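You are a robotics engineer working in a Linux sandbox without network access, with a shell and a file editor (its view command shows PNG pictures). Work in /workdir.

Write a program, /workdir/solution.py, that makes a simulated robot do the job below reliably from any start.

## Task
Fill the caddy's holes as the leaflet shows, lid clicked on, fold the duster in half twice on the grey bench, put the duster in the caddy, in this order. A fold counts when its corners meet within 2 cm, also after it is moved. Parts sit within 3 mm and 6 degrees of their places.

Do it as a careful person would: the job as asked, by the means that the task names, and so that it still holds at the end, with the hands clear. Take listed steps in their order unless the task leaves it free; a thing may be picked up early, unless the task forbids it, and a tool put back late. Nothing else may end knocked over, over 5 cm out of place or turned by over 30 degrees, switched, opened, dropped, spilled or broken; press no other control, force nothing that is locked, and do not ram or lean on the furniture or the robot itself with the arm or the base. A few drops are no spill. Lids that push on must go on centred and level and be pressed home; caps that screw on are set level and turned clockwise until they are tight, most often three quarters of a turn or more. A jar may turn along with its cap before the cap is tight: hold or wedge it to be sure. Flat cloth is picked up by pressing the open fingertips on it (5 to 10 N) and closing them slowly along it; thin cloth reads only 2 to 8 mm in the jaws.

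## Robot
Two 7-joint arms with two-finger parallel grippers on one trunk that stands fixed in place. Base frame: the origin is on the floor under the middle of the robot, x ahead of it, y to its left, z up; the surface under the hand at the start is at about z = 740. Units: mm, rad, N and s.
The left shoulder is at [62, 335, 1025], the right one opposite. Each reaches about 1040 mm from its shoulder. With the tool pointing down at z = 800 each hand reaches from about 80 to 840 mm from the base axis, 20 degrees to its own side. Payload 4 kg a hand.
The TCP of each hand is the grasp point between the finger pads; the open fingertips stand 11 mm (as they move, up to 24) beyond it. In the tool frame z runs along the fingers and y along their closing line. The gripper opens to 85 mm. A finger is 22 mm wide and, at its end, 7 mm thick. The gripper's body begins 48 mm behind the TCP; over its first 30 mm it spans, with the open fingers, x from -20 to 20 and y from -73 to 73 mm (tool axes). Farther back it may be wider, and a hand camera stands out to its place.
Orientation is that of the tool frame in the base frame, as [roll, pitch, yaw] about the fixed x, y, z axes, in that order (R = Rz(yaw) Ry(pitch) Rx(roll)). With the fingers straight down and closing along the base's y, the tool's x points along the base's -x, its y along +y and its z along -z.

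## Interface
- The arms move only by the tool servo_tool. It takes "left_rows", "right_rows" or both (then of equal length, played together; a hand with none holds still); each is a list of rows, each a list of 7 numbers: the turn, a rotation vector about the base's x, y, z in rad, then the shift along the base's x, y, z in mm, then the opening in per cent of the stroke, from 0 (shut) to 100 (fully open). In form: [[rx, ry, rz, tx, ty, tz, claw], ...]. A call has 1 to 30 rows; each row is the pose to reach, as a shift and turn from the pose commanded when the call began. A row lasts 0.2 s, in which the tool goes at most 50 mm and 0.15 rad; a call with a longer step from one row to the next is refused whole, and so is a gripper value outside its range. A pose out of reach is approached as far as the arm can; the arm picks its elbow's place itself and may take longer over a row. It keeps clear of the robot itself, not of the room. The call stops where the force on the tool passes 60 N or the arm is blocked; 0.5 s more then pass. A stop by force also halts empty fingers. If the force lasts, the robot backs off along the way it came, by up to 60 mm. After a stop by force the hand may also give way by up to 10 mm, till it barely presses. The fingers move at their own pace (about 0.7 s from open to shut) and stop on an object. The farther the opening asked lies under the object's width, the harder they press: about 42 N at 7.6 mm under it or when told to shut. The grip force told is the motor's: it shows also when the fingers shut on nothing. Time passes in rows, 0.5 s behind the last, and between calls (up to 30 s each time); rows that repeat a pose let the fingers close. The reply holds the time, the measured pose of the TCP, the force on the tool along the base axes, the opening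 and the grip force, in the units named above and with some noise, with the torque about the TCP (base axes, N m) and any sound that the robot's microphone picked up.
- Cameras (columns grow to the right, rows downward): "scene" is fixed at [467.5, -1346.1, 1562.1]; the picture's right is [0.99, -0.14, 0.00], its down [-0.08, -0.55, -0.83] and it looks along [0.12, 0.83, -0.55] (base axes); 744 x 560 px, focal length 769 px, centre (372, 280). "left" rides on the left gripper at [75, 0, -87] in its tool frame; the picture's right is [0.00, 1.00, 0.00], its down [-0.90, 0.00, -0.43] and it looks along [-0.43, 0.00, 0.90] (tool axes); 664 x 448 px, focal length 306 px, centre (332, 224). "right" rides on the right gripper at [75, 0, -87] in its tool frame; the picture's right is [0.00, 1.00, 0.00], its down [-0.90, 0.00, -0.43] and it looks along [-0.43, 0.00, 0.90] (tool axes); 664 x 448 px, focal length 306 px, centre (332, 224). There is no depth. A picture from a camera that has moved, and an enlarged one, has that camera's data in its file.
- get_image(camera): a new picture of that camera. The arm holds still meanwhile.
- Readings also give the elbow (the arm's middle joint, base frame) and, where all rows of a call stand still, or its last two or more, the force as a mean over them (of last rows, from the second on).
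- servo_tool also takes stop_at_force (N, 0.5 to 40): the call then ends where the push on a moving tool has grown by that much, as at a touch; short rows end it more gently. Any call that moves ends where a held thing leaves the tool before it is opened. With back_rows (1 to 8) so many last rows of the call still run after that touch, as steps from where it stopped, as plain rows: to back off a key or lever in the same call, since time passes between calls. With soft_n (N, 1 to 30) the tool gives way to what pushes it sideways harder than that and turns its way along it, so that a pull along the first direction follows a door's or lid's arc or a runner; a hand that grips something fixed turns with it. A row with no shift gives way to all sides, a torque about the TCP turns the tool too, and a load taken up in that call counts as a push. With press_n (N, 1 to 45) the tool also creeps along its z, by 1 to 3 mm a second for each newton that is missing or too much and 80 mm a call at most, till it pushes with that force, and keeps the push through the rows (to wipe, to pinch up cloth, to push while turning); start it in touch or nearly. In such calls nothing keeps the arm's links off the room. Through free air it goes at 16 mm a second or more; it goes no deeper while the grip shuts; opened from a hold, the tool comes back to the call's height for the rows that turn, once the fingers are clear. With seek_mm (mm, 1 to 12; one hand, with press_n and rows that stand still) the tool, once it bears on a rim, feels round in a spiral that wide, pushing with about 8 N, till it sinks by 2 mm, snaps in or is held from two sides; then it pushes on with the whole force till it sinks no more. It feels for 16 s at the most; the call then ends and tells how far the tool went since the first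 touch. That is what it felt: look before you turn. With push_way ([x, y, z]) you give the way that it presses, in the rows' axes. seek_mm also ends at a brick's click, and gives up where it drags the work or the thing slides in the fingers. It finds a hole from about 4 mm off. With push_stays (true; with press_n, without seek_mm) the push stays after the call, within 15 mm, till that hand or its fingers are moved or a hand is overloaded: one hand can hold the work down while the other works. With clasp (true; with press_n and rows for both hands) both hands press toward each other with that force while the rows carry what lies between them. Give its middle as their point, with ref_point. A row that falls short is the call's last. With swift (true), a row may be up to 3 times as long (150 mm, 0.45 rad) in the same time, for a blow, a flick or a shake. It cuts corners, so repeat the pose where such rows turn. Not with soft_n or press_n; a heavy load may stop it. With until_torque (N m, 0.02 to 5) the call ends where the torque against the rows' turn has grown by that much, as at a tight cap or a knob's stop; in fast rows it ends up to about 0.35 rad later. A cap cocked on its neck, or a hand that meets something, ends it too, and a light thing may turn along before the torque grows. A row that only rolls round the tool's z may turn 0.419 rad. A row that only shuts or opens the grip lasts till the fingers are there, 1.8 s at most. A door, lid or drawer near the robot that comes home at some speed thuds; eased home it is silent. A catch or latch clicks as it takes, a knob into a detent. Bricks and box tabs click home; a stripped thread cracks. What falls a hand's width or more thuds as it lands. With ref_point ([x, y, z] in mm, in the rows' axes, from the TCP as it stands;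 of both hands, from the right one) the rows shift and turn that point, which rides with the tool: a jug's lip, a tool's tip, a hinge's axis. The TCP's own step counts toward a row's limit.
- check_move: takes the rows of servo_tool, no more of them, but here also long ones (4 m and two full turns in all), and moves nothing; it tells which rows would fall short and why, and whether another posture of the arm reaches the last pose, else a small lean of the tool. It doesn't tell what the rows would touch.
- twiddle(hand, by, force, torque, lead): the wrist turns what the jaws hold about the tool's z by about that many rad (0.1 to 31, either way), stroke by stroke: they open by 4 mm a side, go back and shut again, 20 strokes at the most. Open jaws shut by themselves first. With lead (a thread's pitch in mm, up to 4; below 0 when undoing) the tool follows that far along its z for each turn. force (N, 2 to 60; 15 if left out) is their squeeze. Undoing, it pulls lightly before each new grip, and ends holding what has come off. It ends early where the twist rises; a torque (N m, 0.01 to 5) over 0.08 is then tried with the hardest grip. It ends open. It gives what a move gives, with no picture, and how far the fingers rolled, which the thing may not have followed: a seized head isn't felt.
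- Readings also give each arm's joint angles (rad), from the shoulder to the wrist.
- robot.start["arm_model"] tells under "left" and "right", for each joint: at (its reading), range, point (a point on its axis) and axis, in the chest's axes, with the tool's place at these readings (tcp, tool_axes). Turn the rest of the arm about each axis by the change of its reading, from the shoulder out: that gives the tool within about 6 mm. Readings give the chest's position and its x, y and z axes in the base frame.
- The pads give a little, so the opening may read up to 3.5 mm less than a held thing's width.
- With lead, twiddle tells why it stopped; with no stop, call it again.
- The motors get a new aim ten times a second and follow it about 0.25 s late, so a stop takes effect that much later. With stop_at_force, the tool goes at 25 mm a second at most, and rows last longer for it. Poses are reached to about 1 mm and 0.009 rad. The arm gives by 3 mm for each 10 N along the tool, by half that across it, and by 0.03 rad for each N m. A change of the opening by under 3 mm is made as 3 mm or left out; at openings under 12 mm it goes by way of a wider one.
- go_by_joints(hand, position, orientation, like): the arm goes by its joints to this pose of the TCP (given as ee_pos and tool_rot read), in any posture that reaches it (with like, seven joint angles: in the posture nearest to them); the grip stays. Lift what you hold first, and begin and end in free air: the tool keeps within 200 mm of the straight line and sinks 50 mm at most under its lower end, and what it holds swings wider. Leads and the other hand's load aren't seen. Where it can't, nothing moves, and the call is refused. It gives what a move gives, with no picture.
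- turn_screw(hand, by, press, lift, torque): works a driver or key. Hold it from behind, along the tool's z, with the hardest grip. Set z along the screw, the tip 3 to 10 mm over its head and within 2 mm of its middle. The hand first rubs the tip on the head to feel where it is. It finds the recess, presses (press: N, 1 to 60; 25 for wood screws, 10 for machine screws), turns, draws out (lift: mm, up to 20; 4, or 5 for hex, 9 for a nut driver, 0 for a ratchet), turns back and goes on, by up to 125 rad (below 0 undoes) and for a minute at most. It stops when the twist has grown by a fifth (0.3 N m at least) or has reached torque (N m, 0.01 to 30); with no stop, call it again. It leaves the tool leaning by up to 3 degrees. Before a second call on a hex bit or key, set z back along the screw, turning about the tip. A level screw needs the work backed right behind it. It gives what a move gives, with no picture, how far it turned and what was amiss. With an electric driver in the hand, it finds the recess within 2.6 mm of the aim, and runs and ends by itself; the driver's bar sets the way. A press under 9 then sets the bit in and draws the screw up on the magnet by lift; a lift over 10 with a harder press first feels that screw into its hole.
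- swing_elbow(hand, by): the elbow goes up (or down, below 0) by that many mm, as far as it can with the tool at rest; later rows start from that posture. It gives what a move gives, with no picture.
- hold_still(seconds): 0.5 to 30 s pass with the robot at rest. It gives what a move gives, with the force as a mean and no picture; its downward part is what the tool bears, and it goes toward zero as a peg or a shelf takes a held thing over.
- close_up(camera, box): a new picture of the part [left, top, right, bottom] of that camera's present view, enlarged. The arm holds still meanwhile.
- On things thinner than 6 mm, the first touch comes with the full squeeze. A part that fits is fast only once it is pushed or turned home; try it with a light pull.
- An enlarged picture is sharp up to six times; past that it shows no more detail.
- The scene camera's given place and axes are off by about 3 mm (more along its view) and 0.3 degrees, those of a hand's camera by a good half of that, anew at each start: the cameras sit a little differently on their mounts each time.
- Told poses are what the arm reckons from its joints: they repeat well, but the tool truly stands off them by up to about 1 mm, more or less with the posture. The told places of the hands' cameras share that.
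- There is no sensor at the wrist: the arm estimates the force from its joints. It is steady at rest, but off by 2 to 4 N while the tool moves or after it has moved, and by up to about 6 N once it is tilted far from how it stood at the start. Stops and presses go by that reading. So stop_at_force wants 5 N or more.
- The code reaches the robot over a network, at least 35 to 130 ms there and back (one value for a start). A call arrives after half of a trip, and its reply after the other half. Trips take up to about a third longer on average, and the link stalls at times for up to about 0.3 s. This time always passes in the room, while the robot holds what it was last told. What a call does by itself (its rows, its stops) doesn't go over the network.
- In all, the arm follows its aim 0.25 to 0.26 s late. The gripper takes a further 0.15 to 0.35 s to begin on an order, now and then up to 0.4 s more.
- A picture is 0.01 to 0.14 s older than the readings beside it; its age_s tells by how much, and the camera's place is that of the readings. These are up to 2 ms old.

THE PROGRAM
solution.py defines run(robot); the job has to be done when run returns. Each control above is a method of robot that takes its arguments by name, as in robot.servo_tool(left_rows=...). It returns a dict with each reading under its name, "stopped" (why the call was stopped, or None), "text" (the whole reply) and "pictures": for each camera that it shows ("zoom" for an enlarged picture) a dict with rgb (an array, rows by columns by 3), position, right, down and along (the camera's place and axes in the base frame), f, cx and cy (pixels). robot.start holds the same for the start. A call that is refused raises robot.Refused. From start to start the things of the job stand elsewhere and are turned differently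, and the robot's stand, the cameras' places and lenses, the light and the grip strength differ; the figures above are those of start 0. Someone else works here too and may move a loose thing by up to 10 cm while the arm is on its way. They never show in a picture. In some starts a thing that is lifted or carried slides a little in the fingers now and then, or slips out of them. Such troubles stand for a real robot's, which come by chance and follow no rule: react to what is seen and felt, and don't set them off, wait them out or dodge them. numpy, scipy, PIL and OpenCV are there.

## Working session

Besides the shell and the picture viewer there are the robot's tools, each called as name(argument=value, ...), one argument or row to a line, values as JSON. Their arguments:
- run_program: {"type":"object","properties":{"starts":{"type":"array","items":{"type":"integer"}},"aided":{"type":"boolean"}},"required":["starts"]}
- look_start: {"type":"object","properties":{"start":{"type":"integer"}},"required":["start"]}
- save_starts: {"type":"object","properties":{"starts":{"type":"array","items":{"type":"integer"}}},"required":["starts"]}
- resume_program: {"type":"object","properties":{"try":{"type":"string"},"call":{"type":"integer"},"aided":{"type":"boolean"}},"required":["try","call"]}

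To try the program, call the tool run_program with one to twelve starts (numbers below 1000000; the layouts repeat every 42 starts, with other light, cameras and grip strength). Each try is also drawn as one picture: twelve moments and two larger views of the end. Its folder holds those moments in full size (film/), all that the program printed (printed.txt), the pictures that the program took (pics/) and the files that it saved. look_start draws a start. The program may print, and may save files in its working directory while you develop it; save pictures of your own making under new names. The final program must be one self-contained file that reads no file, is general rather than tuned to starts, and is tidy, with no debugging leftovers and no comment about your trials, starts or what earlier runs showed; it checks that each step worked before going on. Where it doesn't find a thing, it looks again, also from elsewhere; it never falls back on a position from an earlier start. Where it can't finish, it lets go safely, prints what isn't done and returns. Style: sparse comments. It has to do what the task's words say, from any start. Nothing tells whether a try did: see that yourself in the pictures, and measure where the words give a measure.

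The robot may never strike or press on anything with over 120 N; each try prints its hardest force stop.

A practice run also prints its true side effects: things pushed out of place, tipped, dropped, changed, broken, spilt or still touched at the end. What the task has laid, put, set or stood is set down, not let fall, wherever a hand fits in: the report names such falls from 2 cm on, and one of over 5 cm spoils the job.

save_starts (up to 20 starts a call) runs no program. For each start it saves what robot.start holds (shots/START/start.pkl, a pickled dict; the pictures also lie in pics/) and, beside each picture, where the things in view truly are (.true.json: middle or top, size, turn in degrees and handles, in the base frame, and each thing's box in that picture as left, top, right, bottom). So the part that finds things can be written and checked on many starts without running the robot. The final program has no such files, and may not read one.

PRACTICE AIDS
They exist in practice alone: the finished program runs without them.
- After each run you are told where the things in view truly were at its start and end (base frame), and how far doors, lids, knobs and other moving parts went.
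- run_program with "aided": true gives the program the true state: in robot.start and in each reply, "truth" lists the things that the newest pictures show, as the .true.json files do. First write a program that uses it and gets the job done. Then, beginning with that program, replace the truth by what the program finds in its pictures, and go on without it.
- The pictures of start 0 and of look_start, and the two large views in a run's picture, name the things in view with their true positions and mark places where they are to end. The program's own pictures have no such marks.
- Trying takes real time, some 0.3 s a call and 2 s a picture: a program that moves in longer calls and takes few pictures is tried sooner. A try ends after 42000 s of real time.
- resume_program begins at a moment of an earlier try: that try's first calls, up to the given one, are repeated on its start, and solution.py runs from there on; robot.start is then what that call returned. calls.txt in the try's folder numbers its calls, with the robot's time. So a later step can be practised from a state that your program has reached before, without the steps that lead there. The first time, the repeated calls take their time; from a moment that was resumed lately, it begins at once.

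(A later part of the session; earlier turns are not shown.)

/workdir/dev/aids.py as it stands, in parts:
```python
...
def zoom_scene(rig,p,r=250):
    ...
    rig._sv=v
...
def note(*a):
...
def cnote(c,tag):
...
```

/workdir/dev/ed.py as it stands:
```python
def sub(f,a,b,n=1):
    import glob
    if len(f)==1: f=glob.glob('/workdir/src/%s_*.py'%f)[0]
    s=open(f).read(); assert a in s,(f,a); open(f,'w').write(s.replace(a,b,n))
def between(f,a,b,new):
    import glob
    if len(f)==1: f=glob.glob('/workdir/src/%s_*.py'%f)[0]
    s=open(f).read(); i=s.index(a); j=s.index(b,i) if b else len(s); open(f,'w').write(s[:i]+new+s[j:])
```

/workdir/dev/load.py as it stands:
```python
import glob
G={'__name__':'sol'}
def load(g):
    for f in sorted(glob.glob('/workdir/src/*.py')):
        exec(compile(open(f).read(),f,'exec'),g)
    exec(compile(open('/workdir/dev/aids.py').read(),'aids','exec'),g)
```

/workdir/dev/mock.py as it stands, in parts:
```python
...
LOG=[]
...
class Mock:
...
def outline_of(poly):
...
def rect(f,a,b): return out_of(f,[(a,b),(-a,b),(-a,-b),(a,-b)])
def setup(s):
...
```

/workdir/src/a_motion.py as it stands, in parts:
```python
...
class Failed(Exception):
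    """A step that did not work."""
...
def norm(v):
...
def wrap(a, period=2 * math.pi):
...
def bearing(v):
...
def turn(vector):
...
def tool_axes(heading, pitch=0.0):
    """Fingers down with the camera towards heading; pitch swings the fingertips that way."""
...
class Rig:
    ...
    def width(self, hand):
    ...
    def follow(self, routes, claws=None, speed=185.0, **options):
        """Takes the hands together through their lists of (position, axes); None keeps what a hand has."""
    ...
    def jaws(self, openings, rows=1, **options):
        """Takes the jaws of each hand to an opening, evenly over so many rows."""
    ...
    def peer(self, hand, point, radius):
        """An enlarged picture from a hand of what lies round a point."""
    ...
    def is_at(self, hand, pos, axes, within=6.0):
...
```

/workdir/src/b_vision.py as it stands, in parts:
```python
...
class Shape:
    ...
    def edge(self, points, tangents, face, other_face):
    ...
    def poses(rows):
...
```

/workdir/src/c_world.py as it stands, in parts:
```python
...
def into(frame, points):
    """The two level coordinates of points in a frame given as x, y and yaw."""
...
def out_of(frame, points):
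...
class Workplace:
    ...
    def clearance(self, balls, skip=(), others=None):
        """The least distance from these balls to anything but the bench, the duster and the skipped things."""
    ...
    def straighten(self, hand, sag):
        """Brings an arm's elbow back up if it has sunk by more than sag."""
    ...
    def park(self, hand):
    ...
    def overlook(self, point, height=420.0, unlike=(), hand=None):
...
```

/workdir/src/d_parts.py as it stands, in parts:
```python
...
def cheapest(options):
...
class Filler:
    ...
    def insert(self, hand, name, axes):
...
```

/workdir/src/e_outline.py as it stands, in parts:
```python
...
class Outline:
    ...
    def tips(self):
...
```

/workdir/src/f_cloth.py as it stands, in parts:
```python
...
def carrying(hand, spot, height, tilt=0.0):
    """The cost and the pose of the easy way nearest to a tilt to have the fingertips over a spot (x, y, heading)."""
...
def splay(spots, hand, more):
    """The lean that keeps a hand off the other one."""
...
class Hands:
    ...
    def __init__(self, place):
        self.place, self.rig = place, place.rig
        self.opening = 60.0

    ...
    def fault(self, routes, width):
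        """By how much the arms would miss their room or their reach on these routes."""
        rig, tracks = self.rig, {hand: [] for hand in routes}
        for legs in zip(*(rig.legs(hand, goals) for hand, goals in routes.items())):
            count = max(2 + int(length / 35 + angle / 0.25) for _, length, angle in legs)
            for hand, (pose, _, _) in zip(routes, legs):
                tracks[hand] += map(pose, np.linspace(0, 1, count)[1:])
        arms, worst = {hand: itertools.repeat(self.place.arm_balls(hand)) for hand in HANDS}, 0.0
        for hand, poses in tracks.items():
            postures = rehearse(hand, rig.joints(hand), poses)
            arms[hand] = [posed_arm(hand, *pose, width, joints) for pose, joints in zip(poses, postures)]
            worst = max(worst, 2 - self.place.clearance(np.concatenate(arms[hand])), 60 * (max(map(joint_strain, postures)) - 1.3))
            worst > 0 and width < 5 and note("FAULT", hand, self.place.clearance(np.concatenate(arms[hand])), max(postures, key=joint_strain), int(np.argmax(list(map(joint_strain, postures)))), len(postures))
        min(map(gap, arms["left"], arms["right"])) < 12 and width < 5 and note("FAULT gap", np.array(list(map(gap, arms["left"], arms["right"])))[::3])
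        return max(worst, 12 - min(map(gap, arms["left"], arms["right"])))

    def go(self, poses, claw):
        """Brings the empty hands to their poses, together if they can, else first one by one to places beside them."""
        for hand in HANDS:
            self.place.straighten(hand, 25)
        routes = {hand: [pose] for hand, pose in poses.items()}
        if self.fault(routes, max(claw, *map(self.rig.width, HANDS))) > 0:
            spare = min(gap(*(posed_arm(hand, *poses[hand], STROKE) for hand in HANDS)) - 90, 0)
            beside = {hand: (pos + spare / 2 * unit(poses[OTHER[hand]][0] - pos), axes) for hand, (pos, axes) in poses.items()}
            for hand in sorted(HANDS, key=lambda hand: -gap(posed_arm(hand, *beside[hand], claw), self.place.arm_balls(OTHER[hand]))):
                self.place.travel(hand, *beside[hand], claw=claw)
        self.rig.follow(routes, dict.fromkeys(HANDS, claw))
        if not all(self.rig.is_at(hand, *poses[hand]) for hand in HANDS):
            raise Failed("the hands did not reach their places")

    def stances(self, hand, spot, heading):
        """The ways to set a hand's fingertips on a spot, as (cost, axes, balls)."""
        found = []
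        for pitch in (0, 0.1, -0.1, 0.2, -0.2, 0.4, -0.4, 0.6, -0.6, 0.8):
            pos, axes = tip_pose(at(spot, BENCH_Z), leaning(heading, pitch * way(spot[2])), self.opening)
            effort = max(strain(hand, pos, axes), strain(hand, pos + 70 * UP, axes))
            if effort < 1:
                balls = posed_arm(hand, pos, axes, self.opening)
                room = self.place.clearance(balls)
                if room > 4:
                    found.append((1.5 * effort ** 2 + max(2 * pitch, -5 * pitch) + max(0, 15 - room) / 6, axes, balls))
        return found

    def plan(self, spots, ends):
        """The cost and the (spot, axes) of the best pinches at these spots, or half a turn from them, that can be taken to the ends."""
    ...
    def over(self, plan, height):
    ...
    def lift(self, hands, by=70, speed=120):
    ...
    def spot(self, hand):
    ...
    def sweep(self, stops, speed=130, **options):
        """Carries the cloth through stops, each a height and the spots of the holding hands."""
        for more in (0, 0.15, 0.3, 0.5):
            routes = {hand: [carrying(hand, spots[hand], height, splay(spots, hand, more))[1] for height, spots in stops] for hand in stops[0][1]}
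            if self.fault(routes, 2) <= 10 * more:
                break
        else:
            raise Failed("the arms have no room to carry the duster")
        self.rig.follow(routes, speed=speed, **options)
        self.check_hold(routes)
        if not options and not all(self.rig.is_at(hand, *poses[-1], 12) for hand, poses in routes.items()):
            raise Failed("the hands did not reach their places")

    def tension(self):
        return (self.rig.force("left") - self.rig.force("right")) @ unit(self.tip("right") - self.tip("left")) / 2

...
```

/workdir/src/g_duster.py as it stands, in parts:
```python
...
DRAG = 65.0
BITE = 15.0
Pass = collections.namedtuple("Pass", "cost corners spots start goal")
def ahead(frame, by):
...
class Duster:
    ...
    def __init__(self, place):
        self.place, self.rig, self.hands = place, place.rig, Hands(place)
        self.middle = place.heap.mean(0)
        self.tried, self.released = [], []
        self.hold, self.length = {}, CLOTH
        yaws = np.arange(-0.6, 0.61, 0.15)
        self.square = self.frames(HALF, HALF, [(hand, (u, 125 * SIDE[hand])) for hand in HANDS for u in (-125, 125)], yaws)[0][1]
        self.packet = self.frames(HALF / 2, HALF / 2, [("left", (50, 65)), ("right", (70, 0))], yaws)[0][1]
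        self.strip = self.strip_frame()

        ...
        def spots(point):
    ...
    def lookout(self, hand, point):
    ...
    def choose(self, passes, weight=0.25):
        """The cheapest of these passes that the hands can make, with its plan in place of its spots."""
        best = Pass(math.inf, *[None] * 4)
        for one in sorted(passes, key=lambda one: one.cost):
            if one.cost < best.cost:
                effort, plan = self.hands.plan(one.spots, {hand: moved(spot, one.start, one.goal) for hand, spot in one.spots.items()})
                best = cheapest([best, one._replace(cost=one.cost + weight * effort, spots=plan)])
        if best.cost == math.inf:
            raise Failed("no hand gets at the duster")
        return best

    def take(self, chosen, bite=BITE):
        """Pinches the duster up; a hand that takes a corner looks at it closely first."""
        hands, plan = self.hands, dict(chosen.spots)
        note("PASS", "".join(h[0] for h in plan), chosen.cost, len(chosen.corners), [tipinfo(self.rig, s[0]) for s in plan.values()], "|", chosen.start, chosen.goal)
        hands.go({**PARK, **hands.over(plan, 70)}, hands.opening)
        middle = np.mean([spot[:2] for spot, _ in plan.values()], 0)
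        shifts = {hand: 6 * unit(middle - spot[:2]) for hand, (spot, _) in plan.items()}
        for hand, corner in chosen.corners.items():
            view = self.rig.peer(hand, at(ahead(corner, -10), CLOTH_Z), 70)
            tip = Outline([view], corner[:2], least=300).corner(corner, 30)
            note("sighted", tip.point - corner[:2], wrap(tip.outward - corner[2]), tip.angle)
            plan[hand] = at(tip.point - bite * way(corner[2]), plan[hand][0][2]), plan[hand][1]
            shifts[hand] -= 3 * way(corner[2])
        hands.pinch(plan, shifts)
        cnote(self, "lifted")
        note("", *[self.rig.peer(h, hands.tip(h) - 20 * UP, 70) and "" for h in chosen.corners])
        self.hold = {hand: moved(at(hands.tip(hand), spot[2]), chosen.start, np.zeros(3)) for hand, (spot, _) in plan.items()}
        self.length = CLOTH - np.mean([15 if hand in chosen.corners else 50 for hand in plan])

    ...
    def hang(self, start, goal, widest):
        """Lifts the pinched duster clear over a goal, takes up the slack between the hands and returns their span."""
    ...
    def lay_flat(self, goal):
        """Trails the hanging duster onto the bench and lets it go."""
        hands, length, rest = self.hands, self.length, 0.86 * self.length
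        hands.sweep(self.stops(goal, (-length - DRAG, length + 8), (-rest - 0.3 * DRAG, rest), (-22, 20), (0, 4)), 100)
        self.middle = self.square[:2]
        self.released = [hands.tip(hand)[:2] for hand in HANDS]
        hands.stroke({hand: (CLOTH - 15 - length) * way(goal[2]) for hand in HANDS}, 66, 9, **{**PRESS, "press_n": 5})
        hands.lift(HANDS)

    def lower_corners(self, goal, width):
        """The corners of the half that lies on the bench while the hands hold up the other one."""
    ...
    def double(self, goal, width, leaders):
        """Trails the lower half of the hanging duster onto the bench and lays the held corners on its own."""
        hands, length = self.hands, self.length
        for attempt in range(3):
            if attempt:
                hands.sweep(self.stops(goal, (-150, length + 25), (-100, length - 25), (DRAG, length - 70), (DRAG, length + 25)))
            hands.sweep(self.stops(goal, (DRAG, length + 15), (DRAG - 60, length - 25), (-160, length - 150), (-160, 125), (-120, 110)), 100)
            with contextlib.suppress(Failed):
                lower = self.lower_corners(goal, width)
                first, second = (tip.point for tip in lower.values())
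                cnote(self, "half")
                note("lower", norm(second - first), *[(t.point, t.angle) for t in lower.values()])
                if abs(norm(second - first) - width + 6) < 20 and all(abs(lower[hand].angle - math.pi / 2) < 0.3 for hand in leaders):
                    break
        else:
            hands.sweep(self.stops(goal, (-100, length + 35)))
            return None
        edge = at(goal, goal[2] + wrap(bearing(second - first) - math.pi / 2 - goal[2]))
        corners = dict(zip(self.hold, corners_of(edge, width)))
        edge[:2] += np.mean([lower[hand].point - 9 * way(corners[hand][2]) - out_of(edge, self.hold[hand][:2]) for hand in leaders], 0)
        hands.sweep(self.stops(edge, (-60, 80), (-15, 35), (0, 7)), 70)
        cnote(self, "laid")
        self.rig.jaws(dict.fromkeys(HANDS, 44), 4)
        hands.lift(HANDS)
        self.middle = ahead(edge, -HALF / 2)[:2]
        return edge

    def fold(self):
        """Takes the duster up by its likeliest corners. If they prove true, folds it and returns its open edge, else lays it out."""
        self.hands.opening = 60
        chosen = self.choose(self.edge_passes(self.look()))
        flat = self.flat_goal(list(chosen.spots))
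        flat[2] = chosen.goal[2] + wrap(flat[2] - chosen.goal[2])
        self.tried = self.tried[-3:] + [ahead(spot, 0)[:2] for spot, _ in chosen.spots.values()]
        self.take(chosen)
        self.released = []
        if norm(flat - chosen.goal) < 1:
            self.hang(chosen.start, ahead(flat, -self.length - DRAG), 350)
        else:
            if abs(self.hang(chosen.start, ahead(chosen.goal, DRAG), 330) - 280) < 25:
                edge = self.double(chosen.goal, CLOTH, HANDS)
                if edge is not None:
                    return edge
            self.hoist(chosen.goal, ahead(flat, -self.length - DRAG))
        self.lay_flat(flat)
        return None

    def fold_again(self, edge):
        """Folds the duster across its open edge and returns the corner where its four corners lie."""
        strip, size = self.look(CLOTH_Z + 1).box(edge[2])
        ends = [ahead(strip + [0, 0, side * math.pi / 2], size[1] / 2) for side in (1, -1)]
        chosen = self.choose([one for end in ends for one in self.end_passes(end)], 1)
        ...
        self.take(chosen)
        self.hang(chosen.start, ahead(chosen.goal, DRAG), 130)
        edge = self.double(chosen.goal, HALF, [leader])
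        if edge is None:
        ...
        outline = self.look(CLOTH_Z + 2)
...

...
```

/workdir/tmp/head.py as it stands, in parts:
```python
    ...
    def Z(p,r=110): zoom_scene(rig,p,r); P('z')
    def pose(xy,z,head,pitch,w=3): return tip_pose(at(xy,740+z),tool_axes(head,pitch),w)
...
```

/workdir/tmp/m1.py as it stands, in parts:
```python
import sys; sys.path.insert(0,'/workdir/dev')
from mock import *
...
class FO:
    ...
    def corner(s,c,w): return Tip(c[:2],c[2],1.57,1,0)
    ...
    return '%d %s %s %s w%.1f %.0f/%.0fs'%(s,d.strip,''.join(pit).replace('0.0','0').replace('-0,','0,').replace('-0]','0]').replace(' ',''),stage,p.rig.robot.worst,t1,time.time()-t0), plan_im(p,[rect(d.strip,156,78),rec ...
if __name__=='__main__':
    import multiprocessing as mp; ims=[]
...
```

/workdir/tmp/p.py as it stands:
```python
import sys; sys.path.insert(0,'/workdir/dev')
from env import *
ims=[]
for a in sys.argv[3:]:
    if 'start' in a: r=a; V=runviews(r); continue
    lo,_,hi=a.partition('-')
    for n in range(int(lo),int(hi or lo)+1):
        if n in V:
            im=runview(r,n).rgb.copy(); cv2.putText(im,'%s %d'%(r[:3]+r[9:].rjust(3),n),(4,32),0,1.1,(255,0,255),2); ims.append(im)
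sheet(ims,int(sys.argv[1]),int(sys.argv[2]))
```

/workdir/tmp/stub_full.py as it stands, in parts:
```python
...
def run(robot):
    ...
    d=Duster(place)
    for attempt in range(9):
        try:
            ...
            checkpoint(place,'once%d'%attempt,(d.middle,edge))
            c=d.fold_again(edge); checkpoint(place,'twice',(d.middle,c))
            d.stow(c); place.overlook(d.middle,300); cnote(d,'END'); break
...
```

View /workdir/tmp/a.png

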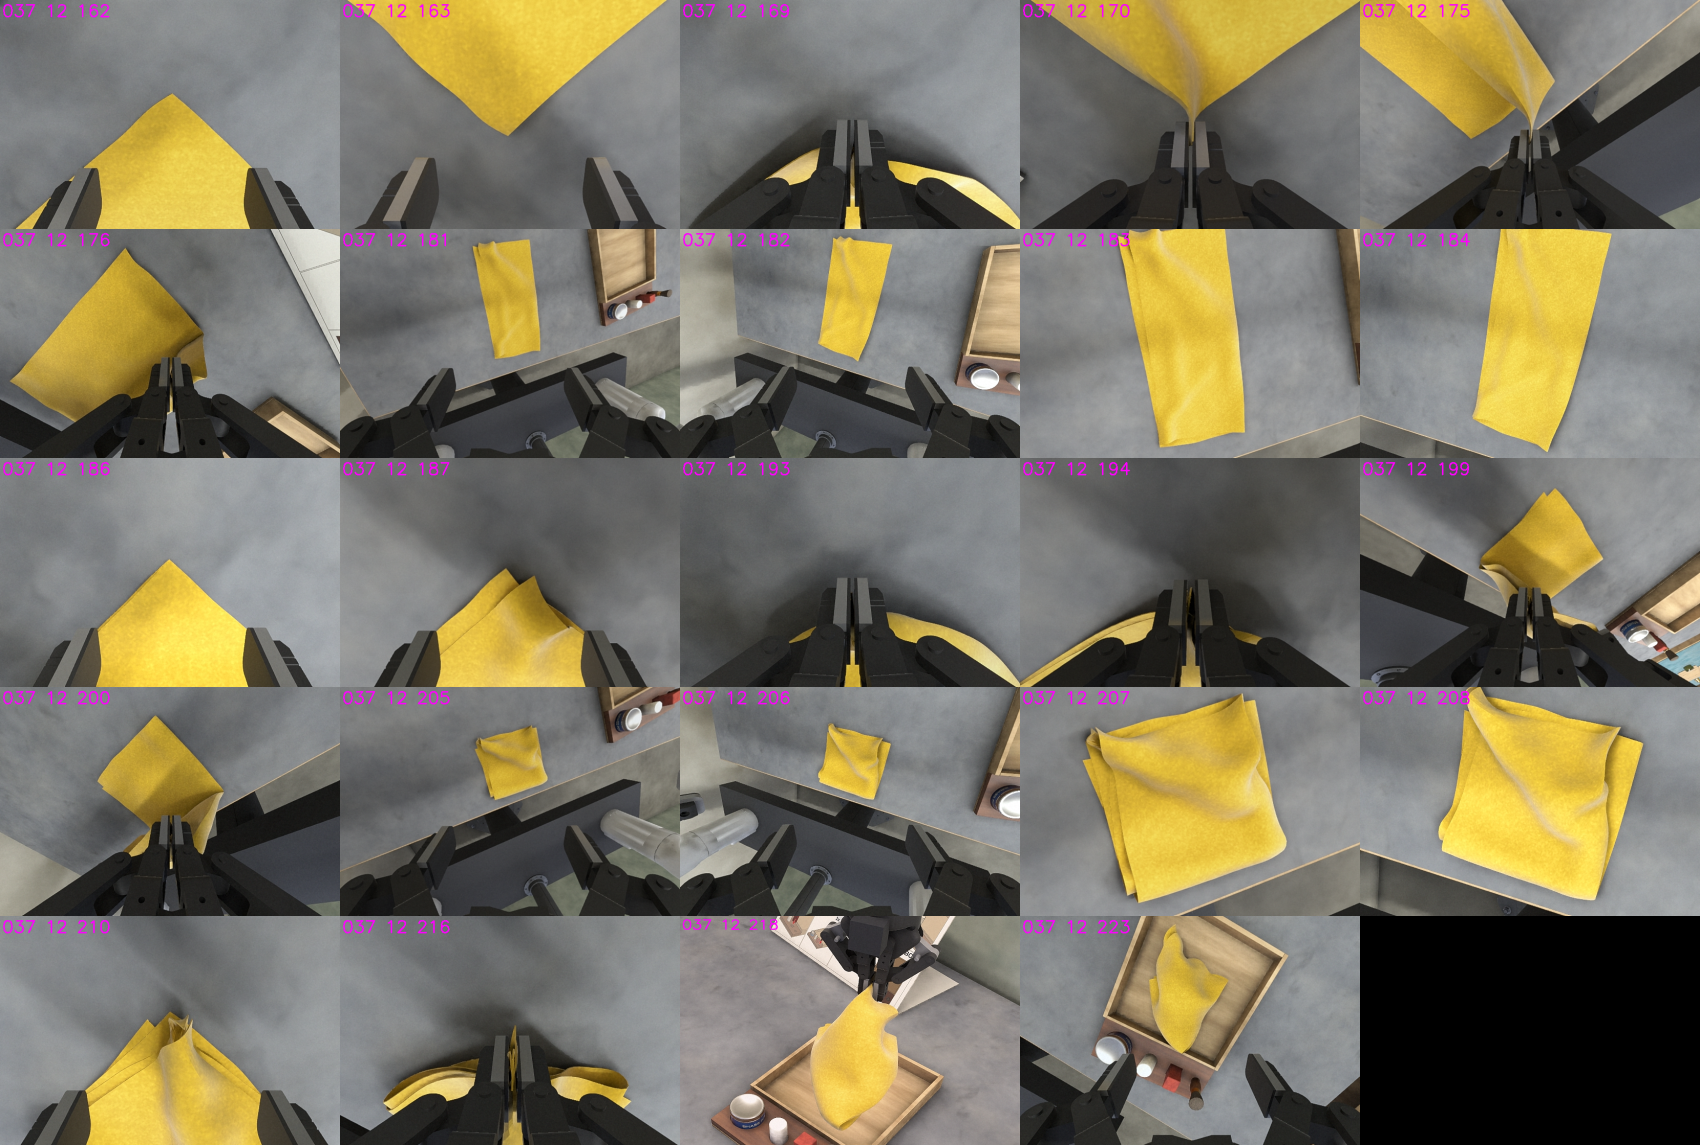

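```bash
cd /workdir && for r in 028 029; do grep -a "press_n\|w[2-8][0-9]\." runs/${r}_start21/trace.txt | sed -E 's/J\[[^]]*\]//g; s/F\[[^]]*\]//g; s/t[0-9.]* \([0-9]*s\) servo_tool//; s/\{[^}]*\}//; s/, /,/g; s/  */ /g' | cut -c1-190 | awk '{k=$NF; if(k!=p) print; p=k}'; done; grep -ah "lifted" -B1 runs/037_start{4,7,14,41}/notes.txt | grep -a "^\[\(19[0-9]\|20[0-5]\|27[0-9]\|17[2-6]\) " | sed -e 's/ sides.*//; s/, /,/g' | cut -c1-120; grep -ah "ROUTE\|FAULT" runs/037_start{5,23,41}/notes.txt | grep -a ROUTE | cut -c1-150 | awk 'NR%3==1' | head -12
```

```text
196 l [383.4 97.9 821.7] hd-135 lean[-2. -3.] w84.8 r [ 170.8 -759.4 951.6] hd-46 lean[-0. -0.] w84.8 C[[364,80,742],[675,79,741],[680,84,741],[366,80,741]] 
198 l [383.2 98.8 752.8] hd-135 lean[-2. -3.] w84.8 C[[364,79,742],[675,79,741],[680,84,741],[366,80,741]] 
200 l [384.1 98.9 761.8] hd-135 lean[-2. -2.] w48.4 C[[365,88,755],[672,77,741],[677,83,741],[368,81,744]] 
202 l [383.5 98.4 764.7] hd-135 lean[-3. -2.] w2.3 C[[369,84,755],[665,76,741],[673,81,741],[376,91,740]] 
207 l [383.6 98.6 766. ] hd-135 lean[-2. -3.] w70.5 C[[362,87,741],[653,72,741],[660,78,741],[376,91,742]] 
214 l [640.5 91.5 763. ] hd-45 lean[ 8. -8.] w49.1 C[[361,87,741],[655,79,744],[659,80,744],[375,91,742]] 
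216 l [639.8 90.9 766. ] hd-45 lean[ 8. -8.] w2.3 C[[358,83,743],[644,86,742],[652,80,753],[364,84,742]] 
221 l [639.7 92.7 766.3] hd-45 lean[ 8. -8.] w70.5 C[[360,72,741],[635,69,741],[650,73,752],[364,72,741]] 
222 l [639.8 92.6 836.7] hd-45 lean[ 8. -8.] w70.5 C[[360,72,741],[655,73,743],[663,79,756],[364,72,741]] 
196 l [376.8 91.6 828.6] hd-135 lean[-2. -3.] w61.9 r [ 170.2 -759.9 950.7] hd-45 lean[-0. -0.] w61.9 C[[364,80,742],[675,79,741],[680,84,741],[366,80,741]] 
198 l [377.4 92.8 760.7] hd-135 lean[-2. -2.] w61.9 C[[364,79,742],[675,79,741],[680,84,741],[367,80,741]] 
199 l [377.5 92.6 760. ] hd-135 lean[-2. -2.] w61.9 C[[364,80,742],[675,79,741],[680,84,741],[367,80,741]] 
200 l [377.1 92.5 765.6] hd-135 lean[-2. -2.] w2.1 C[[365,80,740],[658,70,741],[663,76,741],[367,78,742]] 
205 l [376.7 92.5 766.8] hd-135 lean[-2. -2.] w60.1 C[[362,77,745],[652,68,741],[663,76,742],[361,72,744]] 
212 l [655.2 77. 764.9] hd-45 lean[ 2. -3.] w1.6 C[[353,76,744],[657,76,749],[657,76,747],[360,72,744]] 
217 l [654.1 76.7 765.5] hd-45 lean[ 2. -3.] w60.8 C[[359,73,745],[671,68,746],[667,73,745],[365,71,744]] 
218 l [654.2 77. 835.7] hd-45 lean[ 2. -3.] w60.8 C[[359,73,745],[671,67,746],[668,73,742],[365,71,744]] 
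[278 t525] pinched [1.7,1.7] [1.7,1.7] [0.0,-0.0]
[278 t525] lifted [[661,-171,741],[654,-145,741],[661,149,744],[667,133,741]]
[203 t345] pinched [2.3,12.1] [2.3,12.1] [0.0,0.0]
[203 t345] lifted [[615,40,784],[343,9,749],[343,-4,742],[617,39,783]]
[278 t535] pinched [1.7,3.3] [1.7,2.6] [0.2,0.0]
[278 t535] lifted [[609,133,782],[616,126,772],[631,419,744],[624,399,742]]
[174 t336] pinched [1.9,6.7] [1.9,2.4] [0.2,0.0]
[174 t336] lifted [[518,401,741],[514,406,741],[654,150,778],[645,153,774]]
[153 t259] ROUTE fault right 0 57.45 [349.1 123.9 828.9] [ 0.01  0.2  -0.31  1.61 -0.26  1.07 -0.06]
[162 t271] ROUTE fault right 0 53.22 [348.9 124.1 828.9] [ 0.15  0.2  -0.15  1.6  -0.29  1.06 -0.04]
[171 t286] ROUTE fault right 0 44.38 [367.   95.4 828.9] [ 0.15  0.2  -0.15  1.6  -0.29  1.07 -0.04]
[180 t298] ROUTE fault right 0 40.23 [366.5  94.9 828.9] [ 0.15  0.2  -0.15  1.61 -0.3   1.07 -0.03]
[189 t311] ROUTE fault right 0 60.53 [349.  123.4 828.9] [ 0.15  0.2  -0.16  1.6  -0.29  1.07 -0.04]
[198 t325] ROUTE fault right 0 59.06 [348.8 122.7 828.9] [ 0.15  0.2  -0.16  1.6  -0.3   1.06 -0.04]
[207 t338] ROUTE fault right 0 45.39 [366.8  93.6 828.9] [ 0.15  0.2  -0.16  1.6  -0.3   1.07 -0.04]
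[161 t286] ROUTE fault right 0 19.57 [345.7 157.5 828.9] [ 0.09  0.19 -0.21  1.61 -0.29  1.07 -0.03]
[258 t519] ROUTE fault left 0 47.22 [ 368.8 -121.1  828.9] [-0.36  0.24 -0.7   1.61 -0.16  1.06 -0.11]
[268 t535] ROUTE fault left 0 58.07 [ 365.2 -120.9  828.8] [ 0.09  0.22 -0.13  1.57 -0.32  1.11  0.02]
[277 t550] ROUTE fault right 0 61.75 [367.8 158.4 828.9] [ 0.13  0.11 -0.13  1.74 -0.35  0.96  0.04]
[257 t522] ROUTE fault left 0 27.86 [ 410.6 -112.3  829.6] [ 0.04  0.14 -0.22  1.72 -0.34  0.95  0.04]
```

```bash
cd /workdir
cat tmp/head.py - > solution.py <<'EOF'
    hands=h; k='right'; c=line; print(c)
    hands.opening=3; A=tool_axes(c[2])
    hands.go({**PARK,k:pose(ahead(c,-50),40,c[2],0)},3)
    for back in (52,36,20,6):
        q=ahead(c,-back)
        rig.follow({k:[pose(q,34,c[2],0),pose(q,3,c[2],0),pose(q,2,c[2],0),pose(q,34,c[2],0)]},speed=70)
        Z(at(c,750),70)
    place.overlook(d.middle,250,hand=k); rig.peer(k,at(d.middle,745),110)
EOF
```

```text
(no output)
```

resume_program(
  try="037_start12",
  call=208,
  aided=true,
)

```text
start 12: the program ran to its end; ended at 403 s after 12 calls; force stops 0; side effects: none; picture: runs/038_start12/film.png
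truly, at the start (base frame, mm): wooden caddy middle [506.0, -410.0, 757.0], turned -80.0 degrees; blue polish can middle [457.0, -204.0, 761.0], turned -56.0 degrees; white lime stick middle [524.0, -107.0, 768.0], turned 125.0 degrees; red rouge bar middle [450.0, 48.0, 771.0], turned 20.0 degrees; dabbing brush middle [466.0, -106.0, 781.0], turned 159.0 degrees; can lid middle [442.0, 174.0, 745.0], turned -17.0 degrees; duster middle [612.0, 96.0, 759.0], its own corners [[605.0, 183.0, 741.0], [619.0, 101.0, 741.0], [616.0, -64.0, 741.0], [657.0, 104.0, 741.0]], 21% lying open; grey bench top [625.0, -180.0, 740.0], turned -90.0 degrees; caddy top [547.0, -403.0, 746.0], turned -80.0 degrees
truly, at the end (base frame, mm): wooden caddy middle [506.0, -410.0, 757.0], turned -80.0 degrees; blue polish can middle [382.0, -357.0, 767.0], turned -77.0 degrees; white lime stick middle [393.0, -421.0, 774.0], turned 14.0 degrees; red rouge bar middle [402.0, -472.0, 777.0], turned -80.0 degrees; dabbing brush middle [409.0, -517.0, 788.0], turned 48.0 degrees; can lid middle [382.0, -357.0, 786.0], turned -160.0 degrees; duster middle [371.0, -35.0, 745.0], its own corners [[461.0, 33.0, 749.0], [440.0, 33.0, 741.0], [427.0, 40.0, 741.0], [462.0, 17.0, 741.0]], 26% lying open; grey bench top [625.0, -180.0, 740.0], turned -90.0 degrees; caddy top [547.0, -403.0, 746.0], turned -80.0 degrees
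[439.4  30.2   0.7]
z 2.8 2.8 [[443,27,767],[440,33,741],[427,40,741],[460,17,746]]
z 2.8 2.8 [[459,31,754],[440,33,741],[427,40,741],[461,16,741]]
z 2.8 2.8 [[460,32,750],[440,33,741],[427,40,741],[462,17,741]]
z 2.8 2.8 [[461,33,749],[440,33,741],[427,40,741],[462,17,741]]
```

```bash
cd /workdir && python3 tmp/p.py 3 400 038_start12 209-230 | tail -1
```

```text
(no output)
```

View /workdir/tmp/a.png

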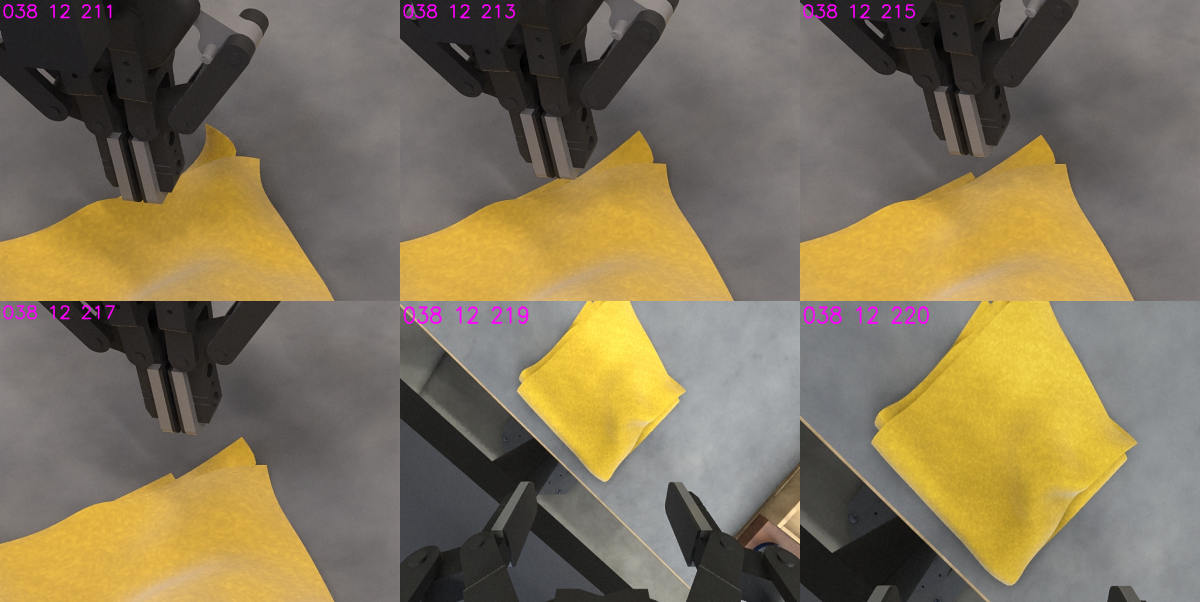

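```bash
cd /workdir && cat > dev/rel.py <<'EOF'
# held corners in the edge frame (forward, outward, z): flat->gripped, laid vs lower, final vs lower
import re,glob,sys,json,numpy as np
for f in sorted(glob.glob(f'/workdir/runs/{sys.argv[1]}*/notes.txt')):
    S=[]
    for l in open(f):
        m=re.match(r'\[(\d+) t\d+\] (\w+).*?(\[\[.*?\]\]) sides',l)
        if m: S.append((m[1],m[2],np.array(json.loads(m[3]),float)))
    for i,(n,t,c) in enumerate(S):
        if t=='laid' and S[i-1][1]=='half':
            j=max(k for k in range(i) if S[k][1]=='lifted'); flat,lif,half=S[j-1][2],S[j][2],S[i-1][2]
            H=np.argsort(-half[:,2])[:2]; Lo=np.argsort(half[:,2])[:2]
            if np.linalg.norm(c[H[0]]-c[H[1]])<100: continue
            out=[]
            for a,b in (H,H[::-1]):
                def fr(c,away):
                    o=c[a]-c[b]; o[2]=0; o/=np.linalg.norm(o); w=np.array([-o[1],o[0],0]); w*=np.sign(w@away); return np.array([w,o,[0,0,1]])
                F0=fr(flat,flat[H].mean(0)-flat.mean(0)); F1=fr(c,half[Lo].mean(0)-half[H].mean(0))
                lo=Lo[np.argmin(np.linalg.norm(c[Lo]-c[a],axis=1))]
                later=[s[2] for s in S[i+1:i+4]]; k=[s[1] for s in S[i+1:i+4]].index('LOOK')
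                out.append('c%d grip%s laid%s '%(a,(F0@(lif[a]-flat[a]-[0,0,35])).round().astype(int),(F1@(c[a]-c[lo])).round().astype(int))+' '.join('end%s'%(F1@(e[a]-e[lo])).round().astype(int) for e in later[:k+1]))
            print(f.split('/')[3][9:],n,re.sub(' +',' ',' | '.join(out)).replace('[ ','['))
EOF
python3 dev/rel.py 037; python3 tmp/p.py 6 280 037_start4 183-184 186-187 037_start7 194 197-198 204-205 037_start41 165 168-169 175-184 037_start14 150-151 185-186 266 269-280 | tail -1
```

```text
12 177 c2 grip[-13 -20 5] laid[-7 -7 12] end[-1 -5 3] | c3 grip[-13 -18 -2] laid[-9 -9 0] end[-17 7 -5]
14 260 c0 grip[-8 -16 10] laid[-6 12 10] end[-3 7 2] | c3 grip[-9 -19 -7] laid[-9 -24 -2] end[-7 -21 -2]
4 177 c0 grip[-11 -21 7] laid[-11 -12 26] end[-2 -11 17] | c3 grip[-6 -11 13] laid[-10 -4 16] end[-5 1 1]
41 159 c3 grip[0 -7 -1] laid[1 3 15] end[15 -14 0] | c0 grip[-9 -19 -3] laid[-4 -12 5] end[-3 -5 1]
7 188 c3 grip[1 -6 6] laid[-8 5 19] end[-9 4 4] | c2 grip[-10 -15 0] laid[5 10 1] end[-11 4 -8]
```

View /workdir/tmp/a.png

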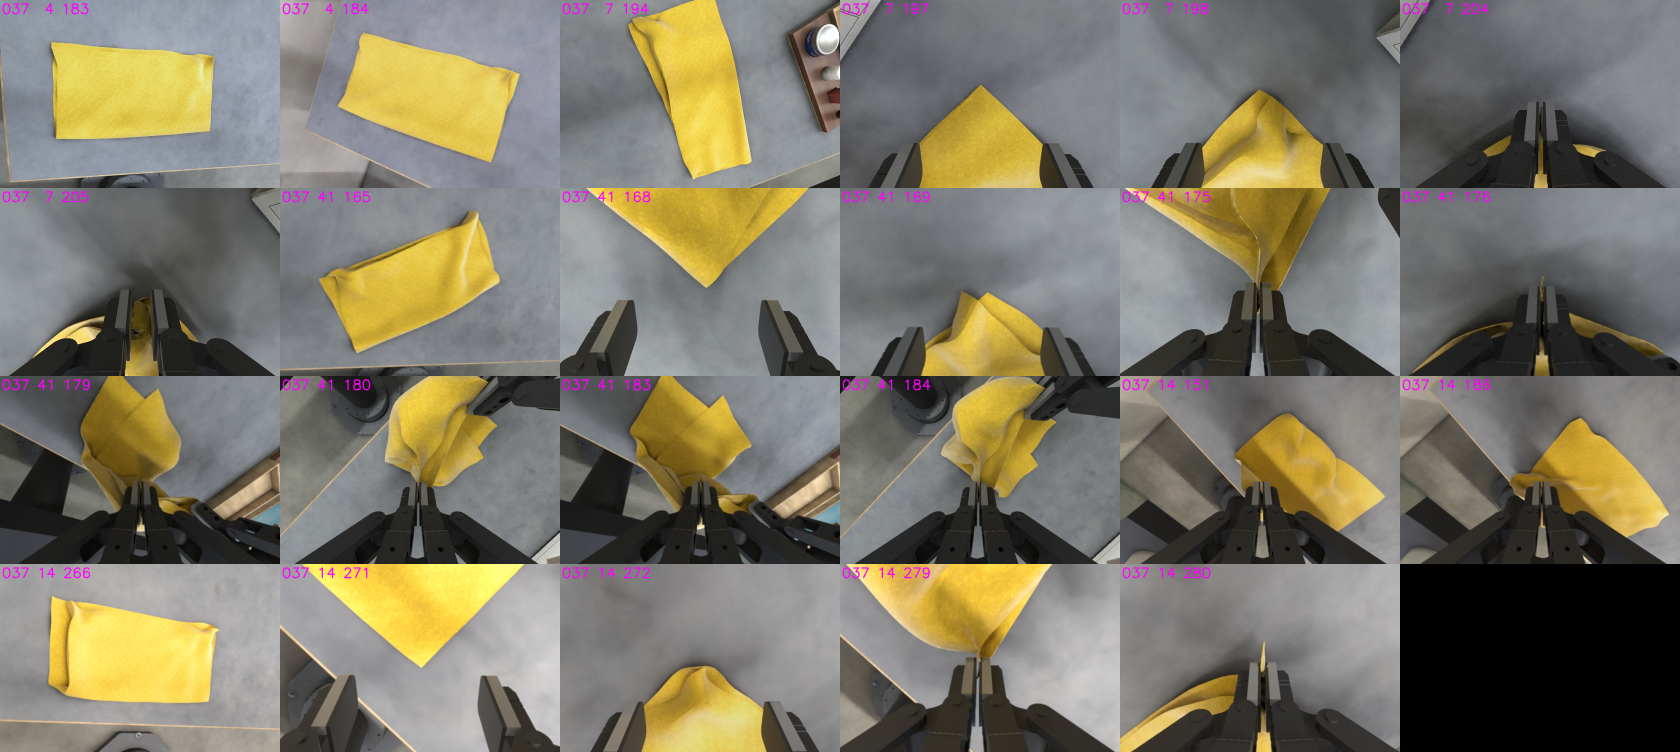

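```bash
cd /workdir
python3 - <<'EOF'
import sys; sys.path.insert(0,'dev')
from ed import *
between('f','    def go(self','    def stances(self','''    def approaches(self, poses):
        """Routes for both hands to their poses: straight, or with one hand coming in last from its own side."""
        yield {hand: [pose] for hand, pose in poses.items()}
        for share, late in itertools.product((0.3, 0.7), HANDS):
            pos, axes = poses[late]
            aside = pos + share * (PARK[late][0] - pos)
            swing = wrap(bearing(aside - SHOULDER[late]) - bearing(pos - SHOULDER[late]))
            yield {late: [(aside, turn(swing * UP) @ axes), poses[late]], OTHER[late]: [poses[OTHER[late]]] * 2}

    def go(self, poses, claw):
        """Brings both empty hands to their poses."""
        rig = self.rig
        for allowed in (0, 6):
            for hand in HANDS:
                self.place.straighten(hand, 25 - 3 * allowed)
            routes = next((one for one in self.approaches(poses) if self.fault(one, claw) <= allowed), None)
            if routes:
                rig.follow(routes, dict.fromkeys(HANDS, claw))
                if all(rig.is_at(hand, *poses[hand]) for hand in HANDS):
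                    return
            self.withdraw()
        raise Failed("the hands did not reach their places")

    def withdraw(self):
        """Takes the hands away from each other and parks them."""
        for hand in sorted(HANDS, key=lambda hand: self.fault({hand: [PARK[hand]]}, STROKE)):
            route = {hand: [(0.6 * self.rig.pos(hand) + 0.4 * PARK[hand][0], None)]}
            if self.fault(route, self.rig.width(hand)) <= 8:
                self.rig.follow(route)
            self.place.park(hand)

''')
sub('f','    def tension(self):','''    def pat(self, places):
        """Presses the cloth flat with the shut fingertips at one place after another, each given for the hands that pat."""
        headings = {hand: self.spot(hand)[2] for hand in HANDS}
        self.rig.jaws(dict.fromkeys(places[0], 6))
        stops = [{hand: at(point, headings[hand]) for hand, point in points.items()} for points in places]
        self.sweep([(height, spots) for spots in stops for height in (40, 5, -1, -1, 40)], 110)

    def tension(self):''')
sub('f','''        for more in (0, 0.15, 0.3, 0.5):
            routes = {hand: [carrying(hand, spots[hand], height, splay(spots, hand, more))[1] for height, spots in stops] for hand in stops[0][1]}''','''        for more in (0, 0.15, 0.3, 0.5):
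            routes = {hand: [carrying(hand, spots[hand], height + self.floor, splay(spots, hand, more))[1] for height, spots in stops]
                      for hand in stops[0][1]}''')
sub('f','self.opening = 60.0','self.opening, self.floor = 60.0, 0.0')
sub('g','''        hands.lift(HANDS)
        self.middle = ahead(edge, -HALF / 2)[:2]
''','''        hands.lift(HANDS, 45)
        cnote(self, "freed")
        corners = {hand: at(lower[hand].point, corner[2]) for hand, corner in corners.items()}
        hands.pat([{hand: ahead(corner, -by) for hand, corner in corners.items()} for by in (62, 42, 22)])
        cnote(self, "patted")
        hem = at((first + second) / 2, edge[2])
        steps = np.linspace(12 - width / 2, 12 - width / 2 + max(width - 184, 0), round(width / 70) if width > 200 else 1)
        hands.pat([dict(zip(self.hold, out_of(hem, [(8 - HALF, v), (8 - HALF, -w)]))) for v, w in zip(steps, steps[::-1])])
        self.middle = ahead(edge, -HALF / 2)[:2]
''')
sub('g','lower[hand].point - 9 * way(corners[hand][2])','lower[hand].point - (BITE + 3) * way(corners[hand][2])')
sub('g','BITE = 15.0','BITE = 19.0')
sub('g','self.hands.opening = 60','self.hands.opening = 62')
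sub('g','- 280) < 25','- 275) < 35')
sub('g','''self.hang(chosen.start, ahead(chosen.goal, DRAG), 130)''','''self.hang(chosen.start, ahead(chosen.goal, DRAG), 130)
        zoom_scene(self.rig, at(ahead(chosen.goal, DRAG), 920), 190)''')
sub('g','self.tried, self.released = [], []','self.tried, self.released, self.balked = [], [], []')
sub('g','''                best = cheapest([best, one._replace(cost=one.cost + weight * effort, spots=plan)])''','''                balks = sum(norm(one.spots[hand][:2] - spot[:2]) < 45 for hand, spot in self.balked if hand in one.spots)
                best = cheapest([best, one._replace(cost=one.cost + weight * effort + balks, spots=plan)])''')
sub('g','''        hands.go({**PARK, **hands.over(plan, 70)}, hands.opening)
''','''        self.balked += [(hand, spot) for hand, (spot, _) in plan.items()]
        hands.go({**PARK, **hands.over(plan, 70)}, hands.opening)
''')
sub('g','''        cnote(self, "lifted")
''','''        cnote(self, "lifted")
        self.balked = []
''')
sub('f','''            worst > 0 and width < 5 and note("FAULT", hand, self.place.clearance(np.concatenate(arms[hand])), max(postures, key=joint_strain), int(np.argmax(list(map(joint_strain, postures)))), len(postures))
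        min(map(gap, arms["left"], arms["right"])) < 12 and width < 5 and note("FAULT gap", np.array(list(map(gap, arms["left"], arms["right"])))[::3])
''','''            worst > 0 and note("FAULT", hand, self.place.clearance(np.concatenate(arms[hand])), max(postures, key=joint_strain), int(np.argmax(list(map(joint_strain, postures)))), len(postures))
        min(map(gap, arms["left"], arms["right"])) < 12 and note("FAULT gap", min(map(gap, arms["left"], arms["right"])), np.argmin(list(map(gap, arms["left"], arms["right"]))), len(poses))
''')
EOF
cat > tmp/m2.py <<'EOF'
import sys; sys.path.insert(0,'/workdir/dev')
from mock import *
from m1 import FO
def one(s):
    p,d=setup(s); rng=np.random.default_rng(s); out=[]
    R=Outline; p.picture=lambda h:__import__('types').SimpleNamespace(without=lambda x:0); p.rig.peer=lambda *a:0
    for k in range(4):
        LOG.clear(); f=d.square+[*rng.normal(0,12,2),k*math.pi/2+rng.normal(0,.15)]
        o=outline_of(rect(f,150,150)); T=o.tips(); dd=rng.choice([1,2.3])
        T=[t._replace(doubt=dd if into(f,t.point)[0]>0 else 5) for t in T]; o.tips=lambda:T; env.Outline=FO
        def look(z=0): d.hands.go({h:d.lookout(h,d.square[:2]) for h in HANDS},STROKE); return o
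        d.look=look; d.middle=d.square[:2]; d.released=[]; d.tried=[]; d.balked=[]
        try: d.fold(); look()
        except Failed as e:
            out.append('\n  %d %.0f %s %s'%(k,dd,e,' | '.join(l for l in LOG if 'FAULT' in l)[-130:])); p.rig.robot=Mock(); p.rig.state=dict(p.rig.robot.start)
        env.Outline=R
    return s,''.join(out)
if __name__=='__main__':
    import multiprocessing as mp
    for s,r in mp.Pool(2).imap(one,[int(a) for a in sys.argv[1:]] or range(42)):
        if r: print(s,r.replace('  ',' '))
EOF
time python3 tmp/m2.py
```

```text
9 
 1 2 the hands did not reach their places 8.25 35 36 | FAULT gap -8.30 22 23 | FAULT gap -8.28 27 28 | FAULT gap -8.30 25 26 | FAULT gap -8.17 33 34 | FAULT gap -8.29 33 34
11 
 0 2 the hands did not reach their places gap 2.00 30 31 | FAULT gap 0.61 19 20 | FAULT gap 0.94 24 25 | FAULT gap 0.76 21 22 | FAULT gap 2.98 31 32 | FAULT gap 0.76 31 32
14 
 1 2 the hands did not reach their places gap 2.12 34 35 | FAULT gap 2.56 21 22 | FAULT gap 2.83 26 27 | FAULT gap 2.65 24 25 | FAULT gap 4.34 33 34 | FAULT gap 2.73 32 33
15 
 0 2 the hands did not reach their places -5.64 32 33 | FAULT gap -3.81 20 21 | FAULT gap -3.14 26 27 | FAULT gap -3.67 22 23 | FAULT gap 0.45 33 34 | FAULT gap -3.67 33 34
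20 
 1 2 the hands did not reach their places 36 37 | FAULT gap -11.87 23 24 | FAULT gap -11.81 28 29 | FAULT gap -11.85 25 26 | FAULT gap -11.44 34 35 | FAULT gap -11.81 33 34
22 
 1 2 the hands did not reach their places gap 3.91 32 33 | FAULT gap 1.98 20 21 | FAULT gap 2.42 25 26 | FAULT gap 2.10 21 22 | FAULT gap 4.11 31 32 | FAULT gap 2.17 30 31
30 
 1 2 the hands did not reach their places gap 5.43 32 33 | FAULT gap 2.84 21 22 | FAULT gap 3.10 26 27 | FAULT gap 2.92 24 25 | FAULT gap 4.45 34 35 | FAULT gap 2.94 33 34
36 
 1 1 the hands did not reach their places 0.56 32 33 | FAULT gap -9.37 20 21 | FAULT gap -6.97 25 26 | FAULT gap -9.38 27 28 | FAULT gap -0.72 33 34 | FAULT gap -9.38 36 37
real	1m41.942s
user	3m16.335s
sys	0m0.390s
```

```bash
cd /workdir && python3 - <<'EOF'
import sys; sys.path.insert(0,'dev')
from ed import *
sub('f','''                if room > 4:
''','''                balls[-6:, 3] += np.linspace(0, 35, 6)  # the elbow may sag
                if room > 4:
''')
EOF
python3 tmp/m2.py 9 11 14 15 20 22 30 36; python3 tmp/m1.py | grep -v '\[0,0\]\[0\] ok'; sed -i 's/range(9)/range(7)/; s/            c=d.fold_again(edge);/            attempt=99; c=d.fold_again(edge);/' tmp/stub_full.py; echo "        if attempt==99: break" >> tmp/stub_full.py; cp tmp/stub_full.py solution.py
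```

```text
0 [580. 276. -1.4] [0,0][0.4,0][0] ok w0.7 3/4s
1 [415. 60. -0.] [0,0][0,-0.1][0] ok w1.0 6/6s
2 [610. 276. -1.6] [0,0][0.4,0][0] ok w0.7 1/2s
3 [415. 12. -0.] [0,0][0,-0.1][0] ok w1.0 6/6s
4 [535. 228. -1.4] [0,0][0.2,-0.1][0] ok w0.5 4/4s
5 [520. 204. -0.8] [0,0][-0.1,0][0] ok w0.7 4/5s
6 [520. 204. -0.8] [0,0][-0.1,0][0] ok w0.7 4/5s
7 [460. -12. -0.] [0,0][-0.1,0][0] ok w0.6 5/6s
8 [580. 276. -1.4] [0,0][0.4,0][0] ok w0.7 2/3s
9 [415. 36. -0.] [0,0][0,-0.1][0.1] ok w1.1 5/6s
10 [ 520. -180. 0.8] [0,-0.1][0,-0.1][0] ok w0.8 4/4s
11 [580. 276. -1.4] [0,0][0.4,0][0] ok w0.7 2/3s
12 [460. -12. -0.] [0,0][0,-0.1][0] ok w0.6 5/6s
13 [535. 252. -1.4] [0,0][0.2,-0.1][0] ok w0.5 4/4s
14 [580. 276. -1.4] [0,0][0.4,0][0] ok w0.7 2/3s
15 [610. 276. -1.6] [0,0][0.4,0][0] ok w0.7 1/2s
16 [520. 204. -0.8] [0,0][-0.1,0][0] ok w0.7 4/5s
17 [520. 204. -0.8] [-0.1,0][-0.1,0][0] ok w0.7 4/5s
18 [415. -12. -0.] [0,0][0,-0.1][0] ok w1.1 6/7s
19 [460. -12. -0.] [0,0][0,-0.1][0] ok w0.7 5/6s
20 [535. 252. -1.4] [0,0][0.2,-0.1][0] ok w0.5 2/3s
21 [520. 204. -0.8] [0,0][-0.1,0][0] ok w0.7 4/5s
22 [535. 252. -1.4] [-0.1,0][0.2,-0.1][0] ok w0.5 3/4s
23 [520. 204. -0.8] [0,0][-0.1,0][0] ok w0.7 4/5s
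24 [535. 252. -1.4] [0,0][0.2,-0.1][0.1] ok w0.5 2/3s
25 [550. 180. -1.4] [0,0][0.6,-0.4][0] ok w1.0 3/3s
26 [535. 252. -1.4] [0,0][0.2,-0.1][0] ok w0.5 3/4s
27 [505. 156. -1.] [-0.1,0][-0.1,0][0] ok w0.6 4/5s
28 [535. 252. -1.4] [0,0][0.2,-0.1][0] ok w0.5 4/5s
29 [460. -12. -0.] [0,0][-0.1,0][0] ok w0.6 5/6s
30 [535. 252. -1.4] [0,0][0.2,-0.1][0] ok w0.5 4/4s
31 [490. 108. -0.4] [0,0][-0.1,0] fold2 the arms have no room to carry the duster FAULT gap -14.40 11 18 | FAULT right -1.05 [ 0.5 0.5 -0.2 2. -0.3 0.5 -1.2] 0 5 | FAULT left 164.08 [ 0.1 0.7 -0.3 1.9 -0.2 0.4 -0.9] 4 5 | FAULT ri
32 [460. -12. -0.] [0,0][0,-0.1][0] ok w0.7 5/6s
33 [610. 276. -1.6] [0,0][0.4,0][0.1] ok w0.7 1/2s
34 [ 505. -132. 1.] [-0.1,-0.1][0.1,-0.1][0] ok w0.8 4/5s
35 [580. 276. -1.4] [0,0][0.4,0][0] ok w0.7 3/3s
36 [ 520. -108. 0.4] [0,-0.1][0,-0.1][0] ok w0.9 1/2s
37 [520. 156. -0.8] [0,0][-0.1,0][0] ok w0.7 4/5s
38 [520. 204. -0.8] [0,0][-0.1,0][0] ok w0.7 4/5s
39 [415. 12. -0.] [0,0][-0.1,0][0] ok w1.1 6/7s
40 [535. 252. -1.4] [0,0][0.2,-0.1][0] ok w0.5 3/4s
41 [535. 252. -1.4] [0,0][0.2,-0.1][0] ok w0.5 4/4s
```

```bash
cd /workdir && sed -i 's/balls\[-6:, 3\] += np.linspace(0, 35, 6)/balls[-4:, 3] += (15, 28, 35, 35)/' src/f_cloth.py && python3 tmp/m2.py 9 11 14 15 20 22 30 36; python3 tmp/m1.py 4 5 7 12 14 23 41 19
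```

```text
4 [520. 228. -1.4] [0,0][0.2,-0.1][0] ok w0.5 4/4s
5 [520. 204. -0.8] [0,0][-0.1,0][0] ok w0.7 4/5s
7 [460. -12. -0.] [0,0][-0.1,0][0] ok w0.6 5/5s
12 [460. -12. -0.] [0,0][0,-0.1][0] ok w0.6 5/6s
14 [580. 276. -1.4] [0,0][0.4,0][0] ok w0.7 2/3s
23 [520. 204. -0.8] [0,0][-0.1,0][0] ok w0.7 4/5s
41 [520. 228. -1.4] [0,0][0.2,-0.1][0] ok w0.5 4/4s
19 [460. -12. -0.] [0,0][0,-0.1][0] ok w0.7 5/6s
```

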